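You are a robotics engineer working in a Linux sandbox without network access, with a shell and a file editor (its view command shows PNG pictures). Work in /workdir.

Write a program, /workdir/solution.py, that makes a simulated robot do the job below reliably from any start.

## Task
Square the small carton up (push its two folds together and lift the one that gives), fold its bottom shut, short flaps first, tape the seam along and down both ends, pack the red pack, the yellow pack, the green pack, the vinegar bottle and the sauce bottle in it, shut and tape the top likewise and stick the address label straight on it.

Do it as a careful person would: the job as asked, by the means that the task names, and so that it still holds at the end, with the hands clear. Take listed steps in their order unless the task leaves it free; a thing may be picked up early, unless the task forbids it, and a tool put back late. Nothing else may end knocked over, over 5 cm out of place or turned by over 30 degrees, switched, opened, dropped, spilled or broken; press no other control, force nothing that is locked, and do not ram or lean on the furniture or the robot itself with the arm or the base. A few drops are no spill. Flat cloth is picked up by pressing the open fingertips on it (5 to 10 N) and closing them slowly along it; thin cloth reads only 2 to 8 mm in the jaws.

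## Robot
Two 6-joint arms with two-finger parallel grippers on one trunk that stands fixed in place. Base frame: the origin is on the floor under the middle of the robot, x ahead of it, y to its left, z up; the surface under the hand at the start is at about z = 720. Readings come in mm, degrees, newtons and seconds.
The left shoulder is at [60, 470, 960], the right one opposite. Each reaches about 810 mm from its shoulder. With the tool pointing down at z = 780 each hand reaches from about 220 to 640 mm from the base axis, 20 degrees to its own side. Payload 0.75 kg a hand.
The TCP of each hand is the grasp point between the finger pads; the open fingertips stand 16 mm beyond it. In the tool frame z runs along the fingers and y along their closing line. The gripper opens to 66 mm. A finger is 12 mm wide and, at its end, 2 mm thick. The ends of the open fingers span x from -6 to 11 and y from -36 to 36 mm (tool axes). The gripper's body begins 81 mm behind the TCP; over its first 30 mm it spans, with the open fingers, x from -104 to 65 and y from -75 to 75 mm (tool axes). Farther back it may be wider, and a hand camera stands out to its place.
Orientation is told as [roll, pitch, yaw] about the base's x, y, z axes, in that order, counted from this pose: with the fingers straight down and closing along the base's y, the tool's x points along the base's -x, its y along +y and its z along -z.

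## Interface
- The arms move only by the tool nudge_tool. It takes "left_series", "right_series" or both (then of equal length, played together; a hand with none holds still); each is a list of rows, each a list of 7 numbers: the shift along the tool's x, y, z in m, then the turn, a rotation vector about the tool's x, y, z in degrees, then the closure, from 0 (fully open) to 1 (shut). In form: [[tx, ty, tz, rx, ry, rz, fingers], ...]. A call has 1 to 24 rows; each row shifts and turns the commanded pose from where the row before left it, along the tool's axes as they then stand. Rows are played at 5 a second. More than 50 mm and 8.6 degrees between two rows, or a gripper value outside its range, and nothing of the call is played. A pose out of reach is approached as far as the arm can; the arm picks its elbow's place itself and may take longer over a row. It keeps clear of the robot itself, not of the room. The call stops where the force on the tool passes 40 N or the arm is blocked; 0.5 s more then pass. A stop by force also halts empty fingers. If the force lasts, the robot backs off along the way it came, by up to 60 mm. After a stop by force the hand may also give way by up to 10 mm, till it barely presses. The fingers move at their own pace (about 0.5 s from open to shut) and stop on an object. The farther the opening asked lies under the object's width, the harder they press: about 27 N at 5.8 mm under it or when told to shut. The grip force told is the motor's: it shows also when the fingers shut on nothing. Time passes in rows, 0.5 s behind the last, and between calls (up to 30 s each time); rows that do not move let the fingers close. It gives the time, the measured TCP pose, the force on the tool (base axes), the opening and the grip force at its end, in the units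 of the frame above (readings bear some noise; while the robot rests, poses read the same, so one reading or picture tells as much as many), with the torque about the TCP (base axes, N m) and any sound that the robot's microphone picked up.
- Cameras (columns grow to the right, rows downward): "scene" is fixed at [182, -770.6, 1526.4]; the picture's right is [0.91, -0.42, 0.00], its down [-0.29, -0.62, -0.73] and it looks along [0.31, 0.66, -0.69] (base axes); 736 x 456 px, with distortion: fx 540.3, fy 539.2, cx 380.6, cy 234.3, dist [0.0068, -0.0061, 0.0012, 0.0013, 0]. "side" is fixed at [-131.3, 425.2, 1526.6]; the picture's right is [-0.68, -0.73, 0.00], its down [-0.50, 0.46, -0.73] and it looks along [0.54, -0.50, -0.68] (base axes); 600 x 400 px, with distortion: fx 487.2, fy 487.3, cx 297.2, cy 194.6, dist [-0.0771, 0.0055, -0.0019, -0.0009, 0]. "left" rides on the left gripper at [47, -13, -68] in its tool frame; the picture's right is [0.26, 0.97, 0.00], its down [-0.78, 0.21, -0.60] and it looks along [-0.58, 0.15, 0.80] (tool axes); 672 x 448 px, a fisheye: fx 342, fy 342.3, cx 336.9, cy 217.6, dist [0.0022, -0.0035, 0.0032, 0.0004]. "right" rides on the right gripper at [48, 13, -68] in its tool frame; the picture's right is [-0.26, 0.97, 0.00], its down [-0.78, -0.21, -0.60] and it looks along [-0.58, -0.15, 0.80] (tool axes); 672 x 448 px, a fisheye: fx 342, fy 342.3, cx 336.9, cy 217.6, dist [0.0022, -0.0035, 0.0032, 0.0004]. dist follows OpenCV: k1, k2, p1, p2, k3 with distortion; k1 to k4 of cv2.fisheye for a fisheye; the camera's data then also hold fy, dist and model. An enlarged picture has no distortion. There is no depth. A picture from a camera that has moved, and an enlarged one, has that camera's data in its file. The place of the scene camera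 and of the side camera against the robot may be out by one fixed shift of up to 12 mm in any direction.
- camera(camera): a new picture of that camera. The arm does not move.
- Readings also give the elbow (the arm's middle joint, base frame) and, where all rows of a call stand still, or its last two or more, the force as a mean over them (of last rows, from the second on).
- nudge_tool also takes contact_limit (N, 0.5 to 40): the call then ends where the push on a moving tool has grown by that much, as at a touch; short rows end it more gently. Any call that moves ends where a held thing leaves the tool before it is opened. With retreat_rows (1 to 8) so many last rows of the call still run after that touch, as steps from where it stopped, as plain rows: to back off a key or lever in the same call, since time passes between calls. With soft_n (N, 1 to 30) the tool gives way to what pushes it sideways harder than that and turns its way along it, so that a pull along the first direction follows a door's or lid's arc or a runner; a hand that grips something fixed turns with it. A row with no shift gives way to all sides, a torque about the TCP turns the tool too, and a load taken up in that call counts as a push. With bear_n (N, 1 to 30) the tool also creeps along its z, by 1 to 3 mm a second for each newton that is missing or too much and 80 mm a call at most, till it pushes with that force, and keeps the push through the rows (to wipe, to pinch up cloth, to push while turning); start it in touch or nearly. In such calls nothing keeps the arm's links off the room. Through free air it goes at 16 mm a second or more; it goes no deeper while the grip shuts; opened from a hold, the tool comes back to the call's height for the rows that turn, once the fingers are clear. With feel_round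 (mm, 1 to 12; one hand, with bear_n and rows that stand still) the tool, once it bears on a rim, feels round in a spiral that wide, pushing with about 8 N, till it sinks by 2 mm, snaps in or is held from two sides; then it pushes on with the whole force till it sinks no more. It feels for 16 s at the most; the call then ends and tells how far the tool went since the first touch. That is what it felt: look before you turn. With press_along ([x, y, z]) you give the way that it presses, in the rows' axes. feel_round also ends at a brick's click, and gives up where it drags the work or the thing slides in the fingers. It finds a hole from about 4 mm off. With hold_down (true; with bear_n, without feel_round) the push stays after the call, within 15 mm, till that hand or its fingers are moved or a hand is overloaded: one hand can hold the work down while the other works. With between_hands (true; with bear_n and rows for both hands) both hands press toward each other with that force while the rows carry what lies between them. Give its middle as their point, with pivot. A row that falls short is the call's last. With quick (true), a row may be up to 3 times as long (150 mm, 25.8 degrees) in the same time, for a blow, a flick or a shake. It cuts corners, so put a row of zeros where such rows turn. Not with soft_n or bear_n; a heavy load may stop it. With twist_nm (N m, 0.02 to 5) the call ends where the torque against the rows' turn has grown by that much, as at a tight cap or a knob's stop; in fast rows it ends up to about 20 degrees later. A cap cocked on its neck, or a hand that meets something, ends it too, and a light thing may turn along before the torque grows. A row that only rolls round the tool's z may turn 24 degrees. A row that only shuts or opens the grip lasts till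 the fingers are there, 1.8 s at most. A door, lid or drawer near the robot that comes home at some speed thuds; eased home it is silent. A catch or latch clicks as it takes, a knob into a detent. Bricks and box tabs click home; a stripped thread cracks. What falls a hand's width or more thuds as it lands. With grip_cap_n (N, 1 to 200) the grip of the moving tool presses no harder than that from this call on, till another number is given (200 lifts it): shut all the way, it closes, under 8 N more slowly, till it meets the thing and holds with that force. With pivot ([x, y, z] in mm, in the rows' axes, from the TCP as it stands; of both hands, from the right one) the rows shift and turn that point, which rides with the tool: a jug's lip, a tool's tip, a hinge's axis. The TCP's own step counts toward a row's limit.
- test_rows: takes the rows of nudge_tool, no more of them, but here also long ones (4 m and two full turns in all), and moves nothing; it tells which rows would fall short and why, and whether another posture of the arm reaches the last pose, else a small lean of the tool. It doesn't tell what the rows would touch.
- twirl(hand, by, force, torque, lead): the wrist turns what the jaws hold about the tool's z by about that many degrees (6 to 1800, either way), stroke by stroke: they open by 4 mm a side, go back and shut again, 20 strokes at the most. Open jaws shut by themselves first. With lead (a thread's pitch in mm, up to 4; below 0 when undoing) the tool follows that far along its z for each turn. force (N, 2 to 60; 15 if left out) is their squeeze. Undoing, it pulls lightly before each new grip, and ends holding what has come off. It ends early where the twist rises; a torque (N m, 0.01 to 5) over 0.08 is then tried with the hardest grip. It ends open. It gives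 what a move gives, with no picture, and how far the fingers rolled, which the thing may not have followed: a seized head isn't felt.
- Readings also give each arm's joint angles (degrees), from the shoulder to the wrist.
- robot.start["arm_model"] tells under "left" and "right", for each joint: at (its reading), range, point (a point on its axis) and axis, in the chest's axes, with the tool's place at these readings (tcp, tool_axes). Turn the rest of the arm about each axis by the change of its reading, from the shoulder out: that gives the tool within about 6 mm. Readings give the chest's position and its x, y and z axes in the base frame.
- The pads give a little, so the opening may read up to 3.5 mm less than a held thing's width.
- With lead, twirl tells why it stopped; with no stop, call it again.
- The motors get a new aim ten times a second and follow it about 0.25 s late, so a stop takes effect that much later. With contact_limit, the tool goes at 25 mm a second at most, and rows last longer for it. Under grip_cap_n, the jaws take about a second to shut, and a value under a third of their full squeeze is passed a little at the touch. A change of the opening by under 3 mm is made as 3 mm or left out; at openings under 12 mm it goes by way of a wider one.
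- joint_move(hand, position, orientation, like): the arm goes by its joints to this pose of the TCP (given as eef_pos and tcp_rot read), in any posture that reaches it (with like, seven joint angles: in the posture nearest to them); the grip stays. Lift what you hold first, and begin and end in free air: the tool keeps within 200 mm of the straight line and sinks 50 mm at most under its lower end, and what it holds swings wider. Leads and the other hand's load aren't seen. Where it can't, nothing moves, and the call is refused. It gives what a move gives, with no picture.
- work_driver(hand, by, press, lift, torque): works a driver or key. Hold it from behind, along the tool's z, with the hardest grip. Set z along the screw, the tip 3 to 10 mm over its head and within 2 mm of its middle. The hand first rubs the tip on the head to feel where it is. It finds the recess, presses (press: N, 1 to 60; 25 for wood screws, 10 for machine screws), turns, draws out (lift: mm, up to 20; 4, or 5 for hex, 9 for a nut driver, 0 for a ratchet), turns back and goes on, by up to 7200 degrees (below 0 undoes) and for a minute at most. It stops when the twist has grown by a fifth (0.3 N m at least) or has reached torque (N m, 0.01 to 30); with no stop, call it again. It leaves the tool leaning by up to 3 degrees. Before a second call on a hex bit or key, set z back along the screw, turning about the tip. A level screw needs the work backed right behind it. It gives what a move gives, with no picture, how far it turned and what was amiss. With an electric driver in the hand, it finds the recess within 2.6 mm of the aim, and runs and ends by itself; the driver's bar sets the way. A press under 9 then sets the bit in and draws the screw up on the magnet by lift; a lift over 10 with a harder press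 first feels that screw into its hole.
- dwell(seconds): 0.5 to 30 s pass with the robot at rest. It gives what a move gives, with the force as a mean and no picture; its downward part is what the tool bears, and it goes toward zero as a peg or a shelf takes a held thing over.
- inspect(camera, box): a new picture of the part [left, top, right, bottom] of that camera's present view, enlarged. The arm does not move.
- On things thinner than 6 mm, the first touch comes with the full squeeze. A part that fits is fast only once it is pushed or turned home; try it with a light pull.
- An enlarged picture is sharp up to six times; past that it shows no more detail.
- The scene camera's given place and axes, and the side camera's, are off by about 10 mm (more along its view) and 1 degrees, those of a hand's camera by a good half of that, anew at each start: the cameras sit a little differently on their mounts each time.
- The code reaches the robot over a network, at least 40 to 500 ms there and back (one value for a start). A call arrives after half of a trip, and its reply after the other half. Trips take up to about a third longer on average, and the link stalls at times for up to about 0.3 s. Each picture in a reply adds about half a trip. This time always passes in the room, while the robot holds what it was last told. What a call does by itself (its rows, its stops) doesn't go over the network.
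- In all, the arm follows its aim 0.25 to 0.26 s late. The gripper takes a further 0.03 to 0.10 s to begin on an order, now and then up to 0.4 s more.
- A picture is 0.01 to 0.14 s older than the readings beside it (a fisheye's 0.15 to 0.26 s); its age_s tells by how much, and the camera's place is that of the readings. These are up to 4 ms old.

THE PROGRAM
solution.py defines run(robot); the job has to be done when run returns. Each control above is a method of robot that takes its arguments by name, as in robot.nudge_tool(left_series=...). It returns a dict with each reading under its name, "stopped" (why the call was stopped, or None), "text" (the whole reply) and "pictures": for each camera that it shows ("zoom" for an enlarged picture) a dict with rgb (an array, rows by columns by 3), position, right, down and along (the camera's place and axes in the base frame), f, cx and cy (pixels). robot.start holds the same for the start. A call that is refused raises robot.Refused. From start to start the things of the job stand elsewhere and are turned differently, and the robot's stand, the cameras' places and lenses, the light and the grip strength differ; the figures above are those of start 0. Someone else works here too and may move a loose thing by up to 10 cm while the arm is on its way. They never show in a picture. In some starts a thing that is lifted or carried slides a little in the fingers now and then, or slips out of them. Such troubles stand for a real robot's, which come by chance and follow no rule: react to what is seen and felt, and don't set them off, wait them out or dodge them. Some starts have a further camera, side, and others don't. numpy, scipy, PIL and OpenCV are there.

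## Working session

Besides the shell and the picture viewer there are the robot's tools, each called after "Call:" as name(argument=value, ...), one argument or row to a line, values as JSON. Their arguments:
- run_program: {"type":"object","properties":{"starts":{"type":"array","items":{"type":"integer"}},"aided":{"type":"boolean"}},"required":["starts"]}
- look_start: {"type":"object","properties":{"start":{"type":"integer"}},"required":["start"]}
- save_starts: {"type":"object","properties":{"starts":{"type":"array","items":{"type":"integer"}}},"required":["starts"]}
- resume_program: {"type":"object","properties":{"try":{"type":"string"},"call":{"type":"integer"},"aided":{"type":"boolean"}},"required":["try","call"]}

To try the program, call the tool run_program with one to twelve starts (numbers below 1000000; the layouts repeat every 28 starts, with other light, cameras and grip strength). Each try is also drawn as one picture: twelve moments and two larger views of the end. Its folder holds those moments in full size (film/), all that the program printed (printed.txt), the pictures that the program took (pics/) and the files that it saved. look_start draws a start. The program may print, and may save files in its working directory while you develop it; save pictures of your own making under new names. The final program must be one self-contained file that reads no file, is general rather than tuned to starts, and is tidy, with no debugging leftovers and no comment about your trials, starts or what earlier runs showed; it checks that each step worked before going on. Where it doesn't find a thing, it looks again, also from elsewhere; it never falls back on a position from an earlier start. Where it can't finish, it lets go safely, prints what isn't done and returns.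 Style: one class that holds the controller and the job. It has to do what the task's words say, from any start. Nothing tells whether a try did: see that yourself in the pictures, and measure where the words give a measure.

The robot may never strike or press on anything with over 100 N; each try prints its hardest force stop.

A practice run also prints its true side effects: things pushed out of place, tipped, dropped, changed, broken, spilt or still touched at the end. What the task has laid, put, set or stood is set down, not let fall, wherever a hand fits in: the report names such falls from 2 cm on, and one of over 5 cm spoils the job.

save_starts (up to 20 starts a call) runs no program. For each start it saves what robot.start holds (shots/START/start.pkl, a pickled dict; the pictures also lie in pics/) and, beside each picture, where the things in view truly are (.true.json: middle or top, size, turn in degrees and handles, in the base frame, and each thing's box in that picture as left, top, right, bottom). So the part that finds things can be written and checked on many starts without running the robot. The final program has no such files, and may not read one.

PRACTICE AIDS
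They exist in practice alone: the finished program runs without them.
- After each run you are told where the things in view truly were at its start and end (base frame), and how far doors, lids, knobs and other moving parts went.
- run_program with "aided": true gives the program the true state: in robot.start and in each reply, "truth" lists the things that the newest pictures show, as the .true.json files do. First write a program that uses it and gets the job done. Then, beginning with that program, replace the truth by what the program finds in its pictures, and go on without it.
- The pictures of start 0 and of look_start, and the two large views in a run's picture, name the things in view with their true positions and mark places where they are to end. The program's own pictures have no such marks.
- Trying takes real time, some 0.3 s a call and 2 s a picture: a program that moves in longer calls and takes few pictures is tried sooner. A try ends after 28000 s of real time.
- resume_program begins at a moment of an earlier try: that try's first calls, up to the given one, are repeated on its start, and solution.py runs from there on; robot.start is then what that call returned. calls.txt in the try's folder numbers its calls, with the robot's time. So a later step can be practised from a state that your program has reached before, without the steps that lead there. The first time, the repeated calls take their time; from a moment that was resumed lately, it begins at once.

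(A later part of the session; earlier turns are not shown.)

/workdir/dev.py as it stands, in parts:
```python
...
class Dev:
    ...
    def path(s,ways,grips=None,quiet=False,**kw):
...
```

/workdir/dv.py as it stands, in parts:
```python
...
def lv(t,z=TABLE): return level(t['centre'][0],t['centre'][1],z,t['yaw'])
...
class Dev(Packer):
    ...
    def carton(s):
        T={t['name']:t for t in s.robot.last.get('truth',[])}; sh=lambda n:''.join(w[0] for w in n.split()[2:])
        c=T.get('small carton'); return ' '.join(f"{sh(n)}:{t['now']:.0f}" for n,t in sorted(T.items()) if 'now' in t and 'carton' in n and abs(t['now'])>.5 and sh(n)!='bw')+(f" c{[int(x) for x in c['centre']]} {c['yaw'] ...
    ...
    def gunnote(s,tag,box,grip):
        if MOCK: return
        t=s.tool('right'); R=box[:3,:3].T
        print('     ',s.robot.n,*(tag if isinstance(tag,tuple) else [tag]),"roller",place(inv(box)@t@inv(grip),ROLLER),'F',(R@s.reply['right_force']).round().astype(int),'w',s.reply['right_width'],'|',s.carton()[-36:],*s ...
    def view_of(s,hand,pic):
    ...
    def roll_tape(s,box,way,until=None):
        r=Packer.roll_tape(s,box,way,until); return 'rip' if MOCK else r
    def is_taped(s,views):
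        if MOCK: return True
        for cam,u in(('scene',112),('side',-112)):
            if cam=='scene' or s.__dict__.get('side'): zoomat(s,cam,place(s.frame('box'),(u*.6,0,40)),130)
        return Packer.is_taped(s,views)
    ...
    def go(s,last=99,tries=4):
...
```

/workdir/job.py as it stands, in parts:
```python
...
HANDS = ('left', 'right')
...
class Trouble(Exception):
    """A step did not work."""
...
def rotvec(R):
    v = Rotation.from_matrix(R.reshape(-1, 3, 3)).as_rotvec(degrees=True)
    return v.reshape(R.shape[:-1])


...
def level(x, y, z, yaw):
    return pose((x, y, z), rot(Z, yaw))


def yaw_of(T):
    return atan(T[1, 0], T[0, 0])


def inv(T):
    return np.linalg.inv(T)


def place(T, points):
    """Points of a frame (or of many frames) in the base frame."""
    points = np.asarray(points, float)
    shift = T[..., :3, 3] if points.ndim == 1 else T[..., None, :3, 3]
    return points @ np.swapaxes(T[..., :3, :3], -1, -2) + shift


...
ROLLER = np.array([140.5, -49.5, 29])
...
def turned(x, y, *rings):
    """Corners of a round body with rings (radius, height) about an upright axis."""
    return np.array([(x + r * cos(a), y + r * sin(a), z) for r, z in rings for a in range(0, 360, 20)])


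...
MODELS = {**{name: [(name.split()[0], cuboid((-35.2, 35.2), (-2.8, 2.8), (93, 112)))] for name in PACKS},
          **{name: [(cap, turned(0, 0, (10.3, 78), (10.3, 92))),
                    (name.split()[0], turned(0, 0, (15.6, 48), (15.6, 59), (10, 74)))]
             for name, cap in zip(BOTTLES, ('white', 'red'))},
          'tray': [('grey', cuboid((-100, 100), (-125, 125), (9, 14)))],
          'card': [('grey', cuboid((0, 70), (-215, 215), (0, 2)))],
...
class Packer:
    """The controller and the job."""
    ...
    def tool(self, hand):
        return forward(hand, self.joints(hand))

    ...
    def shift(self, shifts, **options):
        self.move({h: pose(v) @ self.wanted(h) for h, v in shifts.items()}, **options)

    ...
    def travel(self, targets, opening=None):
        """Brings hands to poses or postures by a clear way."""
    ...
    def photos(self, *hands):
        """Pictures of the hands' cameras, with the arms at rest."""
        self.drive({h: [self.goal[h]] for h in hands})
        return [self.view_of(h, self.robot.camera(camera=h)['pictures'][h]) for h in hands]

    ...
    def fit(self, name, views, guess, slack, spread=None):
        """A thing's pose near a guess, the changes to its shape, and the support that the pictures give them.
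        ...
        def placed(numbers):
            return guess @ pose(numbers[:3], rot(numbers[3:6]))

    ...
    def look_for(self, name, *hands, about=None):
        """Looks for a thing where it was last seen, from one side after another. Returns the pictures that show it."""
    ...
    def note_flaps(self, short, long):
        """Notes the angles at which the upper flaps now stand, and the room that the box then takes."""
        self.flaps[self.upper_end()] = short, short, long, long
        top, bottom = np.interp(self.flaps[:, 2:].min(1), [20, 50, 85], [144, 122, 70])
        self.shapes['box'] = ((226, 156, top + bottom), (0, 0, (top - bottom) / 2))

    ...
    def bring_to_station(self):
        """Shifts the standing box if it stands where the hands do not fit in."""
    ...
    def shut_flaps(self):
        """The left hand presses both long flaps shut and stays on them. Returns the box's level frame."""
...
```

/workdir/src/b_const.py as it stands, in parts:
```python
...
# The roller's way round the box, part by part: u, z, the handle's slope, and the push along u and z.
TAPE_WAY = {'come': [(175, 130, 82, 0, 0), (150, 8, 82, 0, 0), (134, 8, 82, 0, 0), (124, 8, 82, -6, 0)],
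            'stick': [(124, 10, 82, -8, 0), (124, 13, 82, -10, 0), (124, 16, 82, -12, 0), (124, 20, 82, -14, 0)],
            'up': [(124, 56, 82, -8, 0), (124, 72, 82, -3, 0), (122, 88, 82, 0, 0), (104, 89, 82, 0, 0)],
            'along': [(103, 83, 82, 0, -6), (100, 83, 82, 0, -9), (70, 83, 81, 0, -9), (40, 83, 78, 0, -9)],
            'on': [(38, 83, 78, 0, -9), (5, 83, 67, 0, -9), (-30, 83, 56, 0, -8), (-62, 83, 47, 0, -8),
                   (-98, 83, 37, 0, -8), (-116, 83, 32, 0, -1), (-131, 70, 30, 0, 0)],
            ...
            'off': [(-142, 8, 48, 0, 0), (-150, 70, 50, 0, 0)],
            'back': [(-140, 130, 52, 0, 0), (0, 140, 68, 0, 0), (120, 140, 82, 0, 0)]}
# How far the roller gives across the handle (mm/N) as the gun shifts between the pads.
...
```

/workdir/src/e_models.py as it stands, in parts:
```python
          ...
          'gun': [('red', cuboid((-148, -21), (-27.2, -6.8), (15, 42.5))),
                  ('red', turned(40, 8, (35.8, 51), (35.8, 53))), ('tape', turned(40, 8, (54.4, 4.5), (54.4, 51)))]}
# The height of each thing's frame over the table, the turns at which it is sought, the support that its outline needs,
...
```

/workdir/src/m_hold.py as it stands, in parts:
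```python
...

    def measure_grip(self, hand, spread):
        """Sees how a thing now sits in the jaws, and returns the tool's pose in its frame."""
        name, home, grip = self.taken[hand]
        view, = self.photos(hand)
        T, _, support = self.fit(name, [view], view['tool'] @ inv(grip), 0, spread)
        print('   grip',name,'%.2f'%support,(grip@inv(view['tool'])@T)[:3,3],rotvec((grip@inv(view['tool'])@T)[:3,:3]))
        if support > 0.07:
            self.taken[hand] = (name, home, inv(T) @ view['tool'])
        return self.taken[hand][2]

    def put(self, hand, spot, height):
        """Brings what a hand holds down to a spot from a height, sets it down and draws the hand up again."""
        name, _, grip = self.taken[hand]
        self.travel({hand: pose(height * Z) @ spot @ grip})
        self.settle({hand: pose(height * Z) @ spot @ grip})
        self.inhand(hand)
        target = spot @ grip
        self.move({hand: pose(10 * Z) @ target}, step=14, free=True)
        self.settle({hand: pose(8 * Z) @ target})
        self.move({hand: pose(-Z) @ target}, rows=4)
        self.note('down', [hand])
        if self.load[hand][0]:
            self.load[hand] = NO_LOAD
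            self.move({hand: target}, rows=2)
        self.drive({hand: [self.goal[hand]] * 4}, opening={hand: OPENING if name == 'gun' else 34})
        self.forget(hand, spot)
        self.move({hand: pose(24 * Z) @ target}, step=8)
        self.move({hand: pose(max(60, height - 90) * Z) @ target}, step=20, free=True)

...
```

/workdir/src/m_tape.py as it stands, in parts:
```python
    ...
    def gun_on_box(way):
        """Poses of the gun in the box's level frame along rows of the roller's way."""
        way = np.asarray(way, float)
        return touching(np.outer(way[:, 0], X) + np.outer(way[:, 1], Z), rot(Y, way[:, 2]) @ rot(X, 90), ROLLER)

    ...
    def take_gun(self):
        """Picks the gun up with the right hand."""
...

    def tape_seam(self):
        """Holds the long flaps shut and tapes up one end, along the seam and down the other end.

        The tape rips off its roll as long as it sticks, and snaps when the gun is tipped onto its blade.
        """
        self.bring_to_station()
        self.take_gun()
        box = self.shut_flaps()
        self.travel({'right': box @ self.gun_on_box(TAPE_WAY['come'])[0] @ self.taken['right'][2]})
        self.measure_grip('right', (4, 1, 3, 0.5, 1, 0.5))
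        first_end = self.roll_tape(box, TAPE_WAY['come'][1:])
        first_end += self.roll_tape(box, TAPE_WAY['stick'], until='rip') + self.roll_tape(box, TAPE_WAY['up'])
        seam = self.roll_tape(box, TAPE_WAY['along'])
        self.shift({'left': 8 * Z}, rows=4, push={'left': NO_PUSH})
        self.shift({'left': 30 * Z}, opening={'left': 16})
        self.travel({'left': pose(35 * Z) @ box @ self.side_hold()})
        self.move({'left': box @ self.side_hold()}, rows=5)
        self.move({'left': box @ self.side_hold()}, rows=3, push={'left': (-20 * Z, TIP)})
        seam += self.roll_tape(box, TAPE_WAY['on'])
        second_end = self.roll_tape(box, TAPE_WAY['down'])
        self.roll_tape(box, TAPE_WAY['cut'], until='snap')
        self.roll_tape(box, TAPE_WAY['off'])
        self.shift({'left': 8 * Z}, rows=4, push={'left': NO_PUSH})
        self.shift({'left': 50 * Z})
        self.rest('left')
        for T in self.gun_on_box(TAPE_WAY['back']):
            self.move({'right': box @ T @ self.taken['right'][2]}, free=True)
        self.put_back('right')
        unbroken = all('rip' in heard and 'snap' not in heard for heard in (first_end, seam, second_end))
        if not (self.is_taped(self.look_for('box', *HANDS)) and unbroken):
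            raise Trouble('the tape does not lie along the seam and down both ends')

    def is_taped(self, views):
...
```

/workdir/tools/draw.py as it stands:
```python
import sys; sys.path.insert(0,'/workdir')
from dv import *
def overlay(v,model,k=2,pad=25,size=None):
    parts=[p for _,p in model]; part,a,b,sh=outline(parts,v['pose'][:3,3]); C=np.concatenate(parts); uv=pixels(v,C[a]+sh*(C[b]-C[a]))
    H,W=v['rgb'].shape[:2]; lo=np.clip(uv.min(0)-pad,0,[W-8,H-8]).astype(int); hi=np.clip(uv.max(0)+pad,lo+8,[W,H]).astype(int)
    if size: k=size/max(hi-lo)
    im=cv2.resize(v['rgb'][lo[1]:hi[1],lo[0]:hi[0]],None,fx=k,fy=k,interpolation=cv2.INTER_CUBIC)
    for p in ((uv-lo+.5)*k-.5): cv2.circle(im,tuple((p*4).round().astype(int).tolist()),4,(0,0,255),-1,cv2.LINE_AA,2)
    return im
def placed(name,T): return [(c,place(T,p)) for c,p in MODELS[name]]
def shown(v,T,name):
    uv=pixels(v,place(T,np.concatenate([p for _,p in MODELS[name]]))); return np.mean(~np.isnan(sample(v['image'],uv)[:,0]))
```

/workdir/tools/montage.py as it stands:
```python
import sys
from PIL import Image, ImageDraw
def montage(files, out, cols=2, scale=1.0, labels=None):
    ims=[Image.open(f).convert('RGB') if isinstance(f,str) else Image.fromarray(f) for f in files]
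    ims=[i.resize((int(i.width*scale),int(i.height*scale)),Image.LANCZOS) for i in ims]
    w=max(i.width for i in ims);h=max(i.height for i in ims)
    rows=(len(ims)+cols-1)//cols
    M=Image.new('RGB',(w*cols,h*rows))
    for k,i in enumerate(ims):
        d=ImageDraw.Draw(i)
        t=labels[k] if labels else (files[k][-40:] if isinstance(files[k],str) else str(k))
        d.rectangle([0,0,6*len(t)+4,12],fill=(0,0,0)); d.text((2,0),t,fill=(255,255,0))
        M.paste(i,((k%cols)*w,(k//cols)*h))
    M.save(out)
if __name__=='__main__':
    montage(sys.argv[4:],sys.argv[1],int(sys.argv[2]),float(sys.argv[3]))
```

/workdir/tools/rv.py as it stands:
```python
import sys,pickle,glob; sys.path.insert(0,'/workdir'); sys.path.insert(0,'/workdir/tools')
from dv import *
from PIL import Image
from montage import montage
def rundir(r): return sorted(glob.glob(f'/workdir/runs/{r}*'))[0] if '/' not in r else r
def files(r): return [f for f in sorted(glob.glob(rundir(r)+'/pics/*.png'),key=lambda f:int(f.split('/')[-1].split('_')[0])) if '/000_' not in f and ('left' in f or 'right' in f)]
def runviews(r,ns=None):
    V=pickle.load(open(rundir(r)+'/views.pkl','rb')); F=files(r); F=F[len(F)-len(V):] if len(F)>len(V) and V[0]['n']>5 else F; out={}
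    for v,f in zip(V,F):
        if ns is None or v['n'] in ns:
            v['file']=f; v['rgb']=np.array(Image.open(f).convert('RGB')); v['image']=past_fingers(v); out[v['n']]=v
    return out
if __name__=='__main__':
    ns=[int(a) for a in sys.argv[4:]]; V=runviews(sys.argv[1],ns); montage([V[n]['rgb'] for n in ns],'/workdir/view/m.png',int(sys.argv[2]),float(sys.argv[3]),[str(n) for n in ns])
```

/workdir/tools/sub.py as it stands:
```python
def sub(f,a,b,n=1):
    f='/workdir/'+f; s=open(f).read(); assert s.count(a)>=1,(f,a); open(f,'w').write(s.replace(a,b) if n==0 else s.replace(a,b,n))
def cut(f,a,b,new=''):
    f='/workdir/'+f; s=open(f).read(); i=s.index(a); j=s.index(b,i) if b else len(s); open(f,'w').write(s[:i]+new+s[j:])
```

Call:
resume_program(
  try="093_start0",
  call=223,
  aided=true,
)

```text
start 0: the program ran to its end; ended at 505 s after 38 calls; force stops 0; side effects: sampler back bottom is still touched; sampler front bottom is still touched; post gun is still touched; picture: runs/097_start0/film.png
truly, at the start (base frame, mm): small carton middle [460.0, -76.0, 722.0], turned -87.0 degrees; red pack middle [355.0, 174.0, 782.0], turned -14.0 degrees; small carton inside top [398.0, -80.0, 798.0], turned -87.0 degrees; yellow pack middle [370.0, 247.0, 782.0], turned -11.0 degrees; green pack middle [384.0, 321.0, 782.0], turned -8.0 degrees; vinegar bottle middle [454.0, 185.0, 772.0], turned -11.0 degrees; sauce bottle middle [472.0, 274.0, 772.0], turned -11.0 degrees; address label middle [460.0, -409.0, 795.0], turned -84.0 degrees; small carton left bottom flap middle [356.0, -47.0, 728.0], turned to 0.0 degrees (shut 90.0, open 0.0); small carton front bottom flap middle [354.0, -82.0, 722.0], turned to 0.0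 degrees (shut 90.0, open 0.0); small carton back bottom flap middle [363.0, -232.0, 731.0], turned to 0.0 degrees (shut 90.0, open 0.0); small carton left wall middle [458.0, -41.0, 728.0], turned to 2.0 degrees (shut 90.0, open 0.0); small carton right bottom flap middle [369.0, -267.0, 724.0], turned to -0.0 degrees (shut 90.0, open 0.0); sampler tray middle [409.0, 240.0, 727.0], turned -11.0 degrees; small carton back wall middle [469.0, -226.0, 731.0], turned to 178.0 degrees (shut 90.0, open 0.0); small carton left top flap middle [560.0, -35.0, 728.0], turned to 0.0 degrees (shut 90.0, open 0.0)
truly, at the end (base frame, mm): small carton middle [316.0, -158.0, 864.0], turned -43.0 degrees; red pack middle [355.0, 174.0, 782.0], turned -14.0 degrees; small carton inside top [368.0, -102.0, 926.0], turned -43.0 degrees; yellow pack middle [370.0, 247.0, 782.0], turned -11.0 degrees; green pack middle [384.0, 321.0, 782.0], turned -8.0 degrees; vinegar bottle middle [454.0, 185.0, 772.0], turned -11.0 degrees; sauce bottle middle [472.0, 274.0, 772.0], turned -11.0 degrees; address label middle [460.0, -409.0, 795.0], turned -84.0 degrees; small carton left bottom flap middle [314.0, -52.0, 928.0], turned to 90.0 degrees (shut 90.0, open 0.0); small carton back bottom flap middle [394.0, -74.0, 932.0], turned to 90.3 degrees (shut 90.0, open 0.0); small carton front bottom flap middle [341.0, -130.0, 932.0], turned to 90.3 degrees (shut 90.0, open 0.0); red tape gun middle [498.0, -210.0, 1103.0], turned -11.0 degrees; small carton left wall middle [286.0, -26.0, 864.0], turned to 89.8 degrees (shut 90.0, open 0.0); small carton right bottom flap middle [422.0, -152.0, 928.0], turned to 90.0 degrees (shut 90.0, open 0.0); small carton back wall middle [420.0,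 -46.0, 864.0], turned to 90.2 degrees (shut 90.0, open 0.0); small carton right wall middle [450.0, -178.0, 864.0], turned to 89.8 degrees (shut 90.0, open 0.0)
truly, parts that move: small carton left bottom flap turns from 90 (shut) to 0 (open) degrees: 0 at the start, 0 to 90 on the way, 90 at the end; small carton front bottom flap turns from 90 (shut) to 0 (open) degrees: 0 at the start, 0 to 90.3 on the way, 90.3 at the end; small carton back bottom flap turns from 90 (shut) to 0 (open) degrees: 0 at the start, 0 to 90.3 on the way, 90.3 at the end; small carton left wall turns from 90 (shut) to 0 (open) degrees: 2 at the start, 2 to 90.1 on the way, 89.8 at the end; small carton right bottom flap turns from 90 (shut) to 0 (open) degrees: -0 at the start, -0 to 90 on the way, 90 at the end; small carton back wall turns from 90 (shut) to 0 (open) degrees: 178 at the start, 89.9 to 178 on the way, 90.2 at the end; small carton left top flap turns from 90 (shut) to 0 (open) degrees: 0 at the start, 0 to 0 on the way, 0 at the end; small carton right wall turns from 90 (shut) to 0 (open) degrees: 90.1 at the start, 89.8 to 90.1 on the way, 89.8 at the end
```

```bash
cd /workdir; cut -c1-200 runs/097_start0/log.txt; python3 tools/montage.py view/m.png 2 1 $(ls runs/097_start0/pics/*.png | tail -6 | head -4)
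```

```text
   saw gun [227] 0.23 at [ 552 -572  720] 12 moved [2.6 1.3 0.6] 0.4 err [-0.5 -0.8  0.1] 0.3
      229 ('gripped', 'gun', 21.6) r e[ 0.5 -1.4 -0.8] F[-3  2 -3] | bbf:51 fbf:48 lbf:87 lw:90 rbf:87 c[316, -157, 864] -43 90
   saw box [239] 0.37 at [ 371 -102  865] -43 moved [-2.2  2.1  1.6] -0.3 err [3.  0.1 0.7] -0.4 sh -2 [-3  1 -1 -1 87 87 47 48] | bbf:51 fbf:48 lbf:87 lw:90 rbf:87
253 {'name': 'red tape gun', 'centre': [524.0, -235.0, 1141.0], 'size': [307.0, 125.0, 58.0], 'yaw': -15.0, 'tilt': 94, 'foot_top_z': [979.0, 1304.0], 'handles': [[497.0, -219.0, 1231.0]]}
257 {'name': 'red tape gun', 'centre': [505.0, -217.0, 1110.0], 'size': [307.0, 125.0, 58.0], 'yaw': -12.0, 'tilt': 95, 'foot_top_z': [947.0, 1273.0], 'handles': [[477.0, -202.0, 1200.0]]}
261 {'name': 'red tape gun', 'centre': [498.0, -210.0, 1103.0], 'size': [307.0, 125.0, 58.0], 'yaw': -12.0, 'tilt': 95, 'foot_top_z': [940.0, 1266.0], 'handles': [[470.0, -195.0, 1193.0]]}
```

View /workdir/view/m.png

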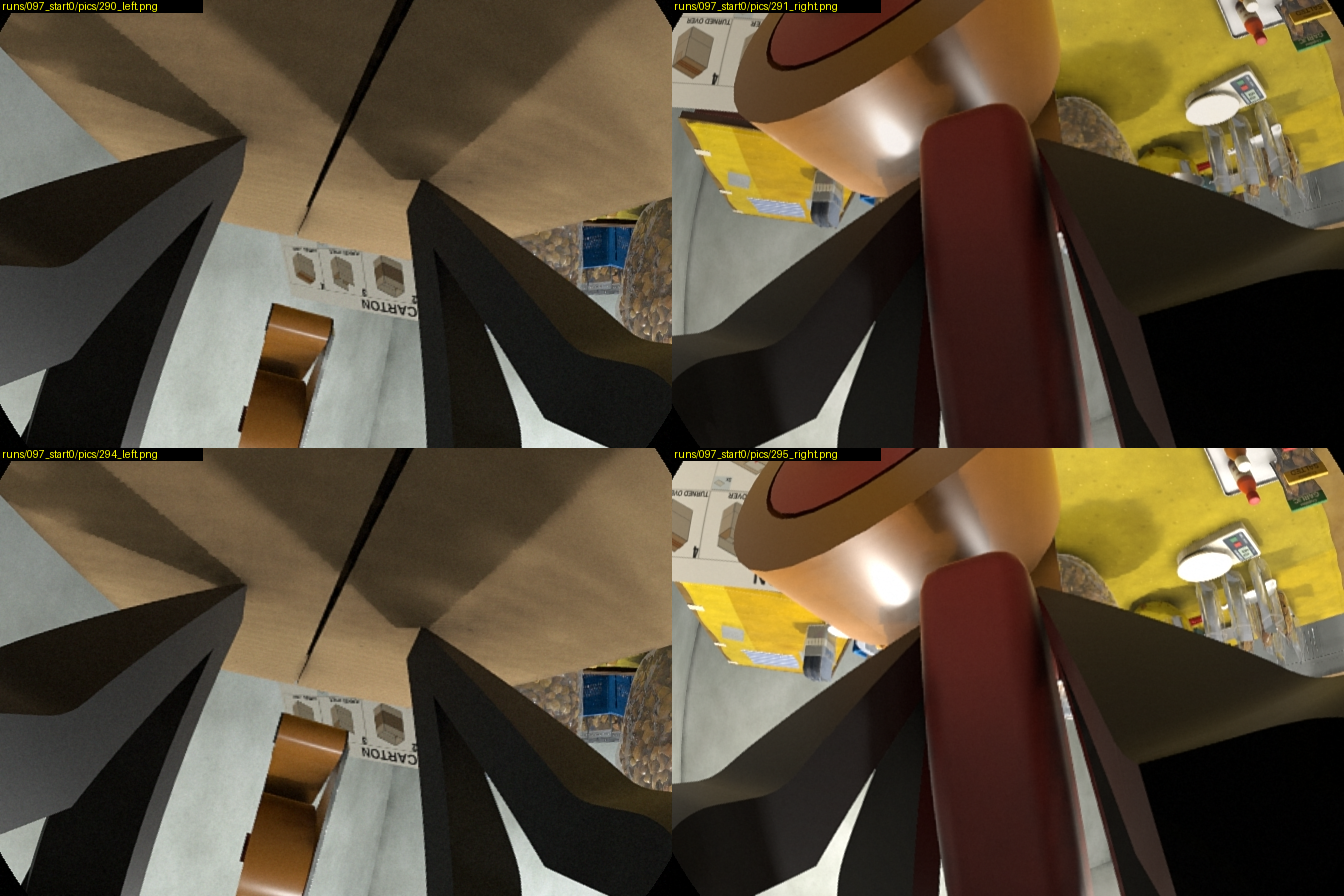

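```bash
cd /workdir; cat > tools/ingun.py <<'E'
from rv import *
from draw import overlay,placed
import job
job.MODELS['gun']=MODELS['gun'][:3]+[('tape',turned(140.5,-49.5,(13.5,4.5),(13.5,51)))]
ims=[];L=[]
p=Packer.__new__(Packer)
V=runviews('097'); ns=sorted(V)[-6:]
for a,b in zip(ns[::2],ns[1::2]):
    l,v=V[a],V[b]; g=v['taken']['right'][2]; T0=v['tool']@inv(g); box=level(*l['things']['box'][:3,3],yaw_of(l['things']['box']))
    t=v['truth'].get('red tape gun') or l['truth']['red tape gun']
    print('true centre',place(inv(T0),t['centre']),'handle',place(inv(T0),t['handles'][0]))
    for vs in([v],[l],[l,v]):
        T,_,sup=p.fit('gun',vs,T0,0,(6,1.5,8,1,5,.7)); E=inv(T0)@T
        print(len(vs),'%.2f'%sup,E[:3,3],rotvec(E[:3,:3]),'roller',place(E,ROLLER)-ROLLER,'centre',place(E,(0,0,29)))
    ims+=[overlay(x,placed('gun',T),size=500,pad=40) for x in(l,v)]
montage(ims[:4],'/workdir/view/m.png',4,.8)
E
cd tools; python3 ingun.py; python3 - <<'E'
import pickle
from rv import *
V=runviews('097'); v=V[min(V)]; t=v['truth']['red tape gun']; T=lv(t); print(place(inv(T),t['centre']),place(inv(T),t['handles'][0]))
E
```

```text
true centre [-3.  -2.2 20.2] handle [-96.3 -20.   27.9]
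1 0.08 [-3.8  0.1 -5.6] [-0.1 -1.7  0. ] roller [-4.7  0.2 -1.4] centre [-4.7  0.1 23.4]
1 0.21 [-4.6 -0.1 -7.5] [ 0.   4.6 -0. ] roller [ -2.8  -0.2 -18.8] centre [-2.3 -0.1 21.4]
2 0.18 [-4.6  0.1 -7.4] [ 0.   4.6 -0. ] roller [ -2.7   0.1 -18.8] centre [-2.3  0.1 21.5]
true centre [-3.  -2.4 19.8] handle [-96.4 -20.2  28. ]
1 0.07 [-2.9  0.  -5.9] [-0.  -0.8  0. ] roller [-3.3  0.  -3.8] centre [-3.3  0.  23.1]
1 0.23 [-4.6 -0.  -7.6] [-0.   4.7 -0. ] roller [ -2.7  -0.1 -19.3] centre [-2.2 -0.  21.3]
2 0.20 [-4.6  0.2 -7.7] [ 0.   4.7 -0. ] roller [ -2.7   0.1 -19.3] centre [-2.2  0.2 21.2]
true centre [-3.5 -3.  19.7] handle [-96.9 -21.   27.8]
1 0.07 [-2.9  0.  -6. ] [-0.1 -0.5  0. ] roller [-3.1  0.  -4.8] centre [-3.1  0.  23. ]
1 0.24 [-4.7  0.  -7.7] [-0.2  4.8 -0. ] roller [ -2.8   0.  -19.4] centre [-2.3  0.1 21.2]
2 0.17 [-4.7  0.2 -7.5] [0.  4.8 0. ] roller [ -2.7   0.2 -19.4] centre [-2.2  0.2 21.4]
[ 0.  0. 29.] [-93.6 -16.9  29. ]
```

View /workdir/view/m.png

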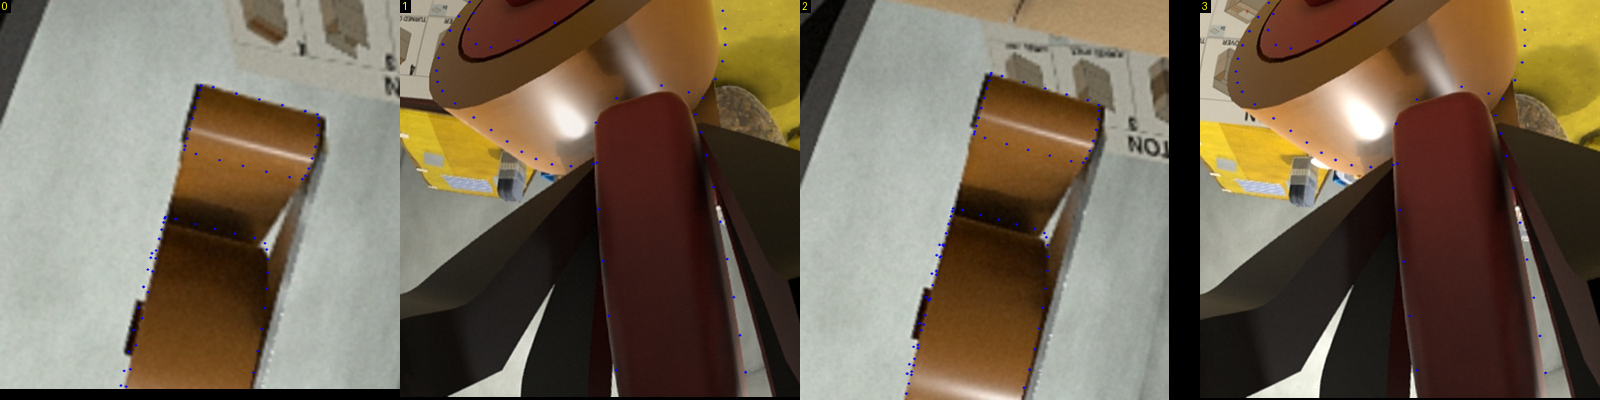

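```bash
cd /workdir; python3 - <<'E'
import sys; sys.path.insert(0,'tools')
from sub import *
cut('src/b_const.py',"TAPE_WAY = {","            'up'","""TAPE_WAY = {'show': [(175, 135, 82, 0, 0), (152, 100, 82, 0, 0)],
            'stick': [(150, 12, 82, 0, 0), (134, 12, 82, 0, 0), (124, 12, 82, -6, 0), (124, 14, 82, -8, 0),
                      (124, 18, 82, -10, 0), (124, 24, 82, -12, 0)],
""")
sub('src/b_const.py',"'back': [(-140, 130, 52, 0, 0), (0, 140, 68, 0, 0), (120, 140, 82, 0, 0)]}","'back': [(-150, 145, 52, 0, 0), (0, 150, 68, 0, 0), (120, 145, 80, 0, 0)]}")
sub('src/e_models.py',"('tape', turned(40, 8, (54.4, 4.5), (54.4, 51)))]}","('tape', turned(40, 8, (54.4, 4.5), (54.4, 51))),\n                  ('tape', turned(140.5, -49.5, (13.5, 4.5), (13.5, 51)))]}")
cut('src/m_hold.py',"    def measure_grip","    def put(")
cut('src/m_tape.py',"    def tape_seam","        self.shift({'left': 8 * Z}",'''    def sight_gun(self):
        """The left hand's camera, which looks along the seam, shows how the gun has shifted in the jaws."""
        name, home, grip = self.taken['right']
        T, _, support = self.fit(name, self.photos('left'), self.tool('right') @ inv(grip), 0, (6, 1, 8, 1, 5, 0.5))
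        print('   grip %.2f'%support,place(grip@inv(self.tool('right'))@T,ROLLER)-ROLLER,rotvec((grip@inv(self.tool('right'))@T)[:3,:3]))
        if support > 0.08:
            self.taken['right'] = (name, home, inv(T) @ self.tool('right'))

    def start_tape(self, box):
        """Presses the roller on the right end, under the seam, till the tape sticks there."""
        self.travel({'right': box @ self.gun_on_box(TAPE_WAY['show'])[0] @ self.taken['right'][2]})
        for _ in range(3):
            self.roll_tape(box, TAPE_WAY['show'][1:])
            self.sight_gun()
            if 'rip' in self.roll_tape(box, TAPE_WAY['stick'], until='rip'):
                return
            self.roll_tape(box, TAPE_WAY['stick'][:1])
        self.note_flaps(87, 52)
        raise Trouble('the tape does not stick')

    def tape_seam(self):
        """Holds the long flaps shut and tapes up one end, along the seam and down the other end.

        The tape rips off its roll as long as it sticks, and snaps when the gun is tipped onto its blade.
        """
        self.bring_to_station()
        self.take_gun()
        box = self.shut_flaps()
        self.start_tape(box)
        first_end = self.roll_tape(box, TAPE_WAY['up'])
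        seam = self.roll_tape(box, TAPE_WAY['along'])
''')
sub('src/m_tape.py',"""        if not (self.is_taped(self.look_for('box', *HANDS)) and unbroken):
""","""        if not (self.is_taped(self.look_for('box', *HANDS)) and unbroken):
            self.note_flaps(87, 52)
""")
sub('dv.py',"'|',s.carton()[-36:]","'|',s.carton()[-22:]")
E
tools/sol <<'E'
@guard
def run(robot):
    d=Dev(robot,'/workdir/runs/093_start0/s4.pkl'); d.side=True; d.go(last=5,tries=1)
E
```

```text
(no output)
```

Call:
resume_program(
  try="093_start0",
  call=223,
  aided=true,
)

```text
start 0: the program ran to its end; ended at 673 s after 120 calls; force stops 0; side effects: none; picture: runs/098_start0/film.png
truly, at the start (base frame, mm): small carton middle [460.0, -76.0, 722.0], turned -87.0 degrees; red pack middle [355.0, 174.0, 782.0], turned -14.0 degrees; small carton inside top [398.0, -80.0, 798.0], turned -87.0 degrees; yellow pack middle [370.0, 247.0, 782.0], turned -11.0 degrees; green pack middle [384.0, 321.0, 782.0], turned -8.0 degrees; vinegar bottle middle [454.0, 185.0, 772.0], turned -11.0 degrees; sauce bottle middle [472.0, 274.0, 772.0], turned -11.0 degrees; address label middle [460.0, -409.0, 795.0], turned -84.0 degrees; small carton left bottom flap middle [356.0, -47.0, 728.0], turned to 0.0 degrees (shut 90.0, open 0.0); small carton front bottom flap middle [354.0, -82.0, 722.0], turned to 0.0 degrees (shut 90.0, open 0.0); small carton back bottom flap middle [363.0, -232.0, 731.0], turned to 0.0 degrees (shut 90.0, open 0.0); small carton left wall middle [458.0, -41.0, 728.0], turned to 2.0 degrees (shut 90.0, open 0.0); small carton right bottom flap middle [369.0, -267.0, 724.0], turned to -0.0 degrees (shut 90.0, open 0.0); sampler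 tray middle [409.0, 240.0, 727.0], turned -11.0 degrees; small carton back wall middle [469.0, -226.0, 731.0], turned to 178.0 degrees (shut 90.0, open 0.0); small carton left top flap middle [560.0, -35.0, 728.0], turned to 0.0 degrees (shut 90.0, open 0.0)
truly, at the end (base frame, mm): small carton middle [318.0, -174.0, 864.0], turned -41.0 degrees; red pack middle [355.0, 174.0, 782.0], turned -14.0 degrees; small carton inside top [369.0, -116.0, 926.0], turned -41.0 degrees; yellow pack middle [370.0, 247.0, 782.0], turned -11.0 degrees; green pack middle [384.0, 321.0, 782.0], turned -8.0 degrees; vinegar bottle middle [454.0, 185.0, 772.0], turned -11.0 degrees; sauce bottle middle [472.0, 274.0, 772.0], turned -11.0 degrees; address label middle [460.0, -409.0, 795.0], turned -84.0 degrees; small carton right bottom flap middle [425.0, -165.0, 928.0], turned to 90.0 degrees (shut 90.0, open 0.0); small carton left bottom flap middle [313.0, -68.0, 928.0], turned to 90.0 degrees (shut 90.0, open 0.0); small carton back bottom flap middle [394.0, -87.0, 932.0], turned to 90.3 degrees (shut 90.0, open 0.0); small carton front bottom flap middle [343.0, -146.0, 932.0], turned to 90.2 degrees (shut 90.0, open 0.0); small carton back wall middle [419.0, -58.0, 864.0], turned to 90.1 degrees (shut 90.0, open 0.0); small carton right wall middle [453.0, -189.0, 864.0], turned to 89.9 degrees (shut 90.0, open 0.0); small carton left wall middle [284.0, -43.0, 864.0], turned to 89.9 degrees (shut 90.0, open 0.0); small carton right top flap middle [453.0, -190.0, 762.0], turned to -0.0 degrees (shut 90.0, open 0.0)
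truly, parts that move: small carton left bottom flap turns from 90 (shut) to 0 (open) degrees: 0 at the start, 0 to 90 on the way, 90 at the end; small carton front bottom flap turns from 90 (shut) to 0 (open) degrees: 0 at the start, 0 to 90.3 on the way, 90.2 at the end; small carton back bottom flap turns from 90 (shut) to 0 (open) degrees: 0 at the start, 0 to 90.3 on the way, 90.3 at the end; small carton left wall turns from 90 (shut) to 0 (open) degrees: 2 at the start, 2 to 90.1 on the way, 89.9 at the end; small carton right bottom flap turns from 90 (shut) to 0 (open) degrees: -0 at the start, -0 to 90 on the way, 90 at the end; small carton back wall turns from 90 (shut) to 0 (open) degrees: 178 at the start, 89.9 to 178 on the way, 90.1 at the end; small carton left top flap turns from 90 (shut) to 0 (open) degrees: 0 at the start, 0 to 0 on the way, 0 at the end; small carton right wall turns from 90 (shut) to 0 (open) degrees: 90.1 at the start, 89.8 to 90.1 on the way, 89.9 at the end
```

```bash
cd /workdir; cut -c1-150 runs/098_start0/log.txt | sed 's/| .*c\[/c[/';  python3 tools/montage.py view/m.png 2 1 runs/098_start0/pics/*zoom*.png
```

```text
== 4 taping the bottom call 223 t 438 cpu 1
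station room -198 20
carry [ 370. -115.  -41.] 0 42 {'left': (65, -15.0, -15.0, np.int64(-1)), 'right': (58, 0, 0, np.int64(1))}
   saw box [229, 230] 0.22 at [ 374 -104  865] -43 moved [0.7 0.9 1.6] 0.4 err [ 6.6 -1.7  0.7] 0.3 sh -2 [-3  1 -1 -1 88 87 46 51] | bbf:51 fbf:48 lb
      237 squeezed l e[ 1.3  1.6 -2.2] F[-18  -1  -1] r e[0.2 1.6 1. ] F[12  0  2] c[318, -161, 864] -43 90
      238 lifted l e[0.8 1.  1.1] F[-12   0   3] r e[-0.3 -0.1  0. ] F[12 -2  3] c[319, -160, 883] -43 90
      239 2 l e[ 0.3 -0.9  0.8] F[-16   2   1] r e[-1.2  0.5  0.8] F[14  2 -2] c[318, -166, 884] -42 90
      240 8 l e[ 0.1 -1.5  0.9] F[-15   2   1] r e[-1.1  0.1  2.4] F[ 9 -3  0] c[317, -173, 885] -41 90
      241 down l e[ 0.7 -1.5  3.6] F[-12   0   3] r e[-0.5 -0.4  4.3] F[14 -2  3] c[317, -173, 865] -41 90
   saw box [249, 250] 0.22 at [ 373 -118  863] -41 moved [ 2.9 -3.2 -0.9] -0.3 err [ 4.4 -0.5 -0.9] -0.3 sh -2 [-4  2 -1  0 88 87 47 48] | bbf:50 fbf:
station room 22 0
   saw gun [254] 0.23 at [ 552 -571  719] 12 moved [ 2.6  1.8 -0.3] 0.3 err [-0.4 -0.3 -0.7] 0.2
      258 ('gripped', 'gun', 21.6) r e[ 1.   0.1 -0.2] F[-1  1 -2] c[319, -174, 864] -41 90
   saw box [265] 0.36 at [ 370 -118  865] -41 moved [-2.7  0.4  1.6] -0.2 err [1.5 0.1 0.7] -0.5 sh -2 [-4  2 -1  0 88 87 45 47] | bbf:50 fbf:48 lbf:8
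      277 [152 100  82   0   0] 0 roller [152.2   0.2  98.6] F [ 3  7 -1] w 21.6 | 317, -175, 864] -41 90
   grip 0.23 [ 0.5 -0.1 -7.4] [ 0.   2.3 -0. ]
      280 [150  12  82   0   0] 0 roller [153.2  -2.   14.1] F [ 0 -1 -3] w 21.6 | 317, -175, 864] -41 90
      281 [134  12  82   0   0] 0 roller [134.3  -0.9  11.3] F [ 2  6 -3] w 21.6 | 317, -175, 864] -41 90
      282 [124  12  82  -6   0] 2 roller [111.4   1.   10.7] F [ 6  5 -3] w 22.4 | 317, -175, 864] -41 90 heard: rip
      283 [124  56  82  -8   0] 4 roller [106.3   0.7  53.5] F [ 8  2 -7] w 23.2 | 317, -175, 864] -41 90 heard: rip
      284 [124  72  82  -3   0] 4 roller [109.4   3.1  77. ] F [ 0 -5 -5] w 22.0 | 317, -175, 864] -41 90
      285 [122  88  82   0   0] 0 roller [123.7  -0.6  90.2] F [ 0 -5 -8] w 21.6 | 317, -175, 864] -41 90
      286 [104  89  82   0   0] 0 roller [103.8  -1.7  87.6] F [ 1  7 -1] w 21.6 | 317, -175, 864] -41 90
      287 [103  83  82   0  -6] -1 roller [104.5  -1.7  83.7] F [1 3 0] w 21.6 | 317, -176, 864] -41 90
      288 [100  83  82   0  -9] -1 roller [103.8  -2.5  83.3] F [1 2 3] w 21.6 | 317, -176, 864] -41 90 heard: rip
      289 [70 83 81  0 -9] -1 roller [73.8 -2.6 83.8] F [1 3 4] w 21.6 | 317, -176, 864] -41 90 heard: rip
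      290 [40 83 78  0 -9] -1 roller [40.4 -3.6 83.3] F [1 3 4] w 21.6 | 317, -176, 864] -41 90 heard: rip
      297 [38 83 78  0 -9] -1 roller [39.1 -5.7 83.9] F [1 0 0] w 21.6 | 317, -175, 864] -41 90
      298 [ 5 83 67  0 -9] -2 roller [ 1.2 -0.7 83.3] F [ 1 -3  1] w 21.6 | 317, -175, 864] -41 90 heard: rip
      299 [-30  83  56   0  -8] -3 roller [-36.   -0.4  82.5] F [ 2 -4  0] w 21.6 | 318, -175, 864] -41 90 heard: rip
      300 [-62  83  47   0  -8] -4 roller [-70.5   0.6  81. ] F [ 3 -4  1] w 21.6 | 318, -175, 864] -41 90 heard: rip
      301 [-98  83  37   0  -8] -3 roller [-106.1    1.3   77. ] F [ 4 -5  0] w 22.0 | 318, -175, 864] -41 90 heard: rip
      302 [-116   83   32    0   -1] -3 roller [-118.8   -1.3   82.5] F [ 6 -4 -6] w 21.6 | 318, -175, 864] -41 90
      303 [-131   70   30    0    0] 0 roller [-131.9    0.7   73.1] F [ 7 -6 -7] w 21.6 | 318, -175, 864] -41 90
      304 [-128   58   30    1    0] 0 roller [-129.1   -0.8   56.9] F [-9  7 -4] w 21.6 | 318, -175, 864] -41 90
      305 [-124   55   30    7    0] 2 roller [-118.    -0.6   59.5] F [-14   7  -4] w 23.2 | 318, -175, 864] -41 90 heard: rip
      306 [-124   52   30    8    0] 3 roller [-117.6   -0.5   59.6] F [-16   6  -3] w 23.2 | 318, -175, 864] -41 90
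      307 [-124    2   30    8    0] 3 roller [-117.1   -0.5   14.2] F [-9  0 -2] w 23.2 | 318, -175, 864] -41 90 heard: rip
      308 [-124    1   40    7    0] 5 roller [-114.3   -2.2    8.2] F [-13   5  -5] w 23.2 | 318, -175, 864] -41 90
      309 [-124    1   45    7    0] 4 roller [-114.5   -0.9   13.8] F [-13   5  -2] w 23.2 | 318, -175, 864] -41 90
      310 [-125    1   50    7    0] 2 roller [-117.3   -0.3   15.7] F [-14   4   1] w 23.2 | 318, -175, 864] -41 90
      311 [-127    3   55    7    0] 0 roller [-120.1   -0.    18.2] F [-14   4   1] w 23.2 | 318, -175, 864] -41 90
      312 [-142    8   48    0    0] 0 roller [-143.2   -0.7   12.1] F [ 4 -5 -5] w 22.8 | 318, -175, 864] -41 90
      313 [-150   70   50    0    0] 0 roller [-150.7    0.6   72.3] F [ 1 -1 -6] w 22.8 | 318, -175, 864] -41 90
      330 down r e[ 1.2  1.  -3.6] F[-5  2 -5] c[318, -174, 864] -41 90 heard: snap
   saw box [338, 339] 0.24 at [ 374 -119  866] -41 moved [ 4.1 -0.8  1.2] 0.1 err [ 6.7 -0.8  1.9] -0.4 sh -2 [-4  1 -2 -1 90 90 90 90] | bbf:90 fbf:9
taped [np.float64(1.0), np.float64(1.0)]
== end call 343 t 667 cpu 14
```

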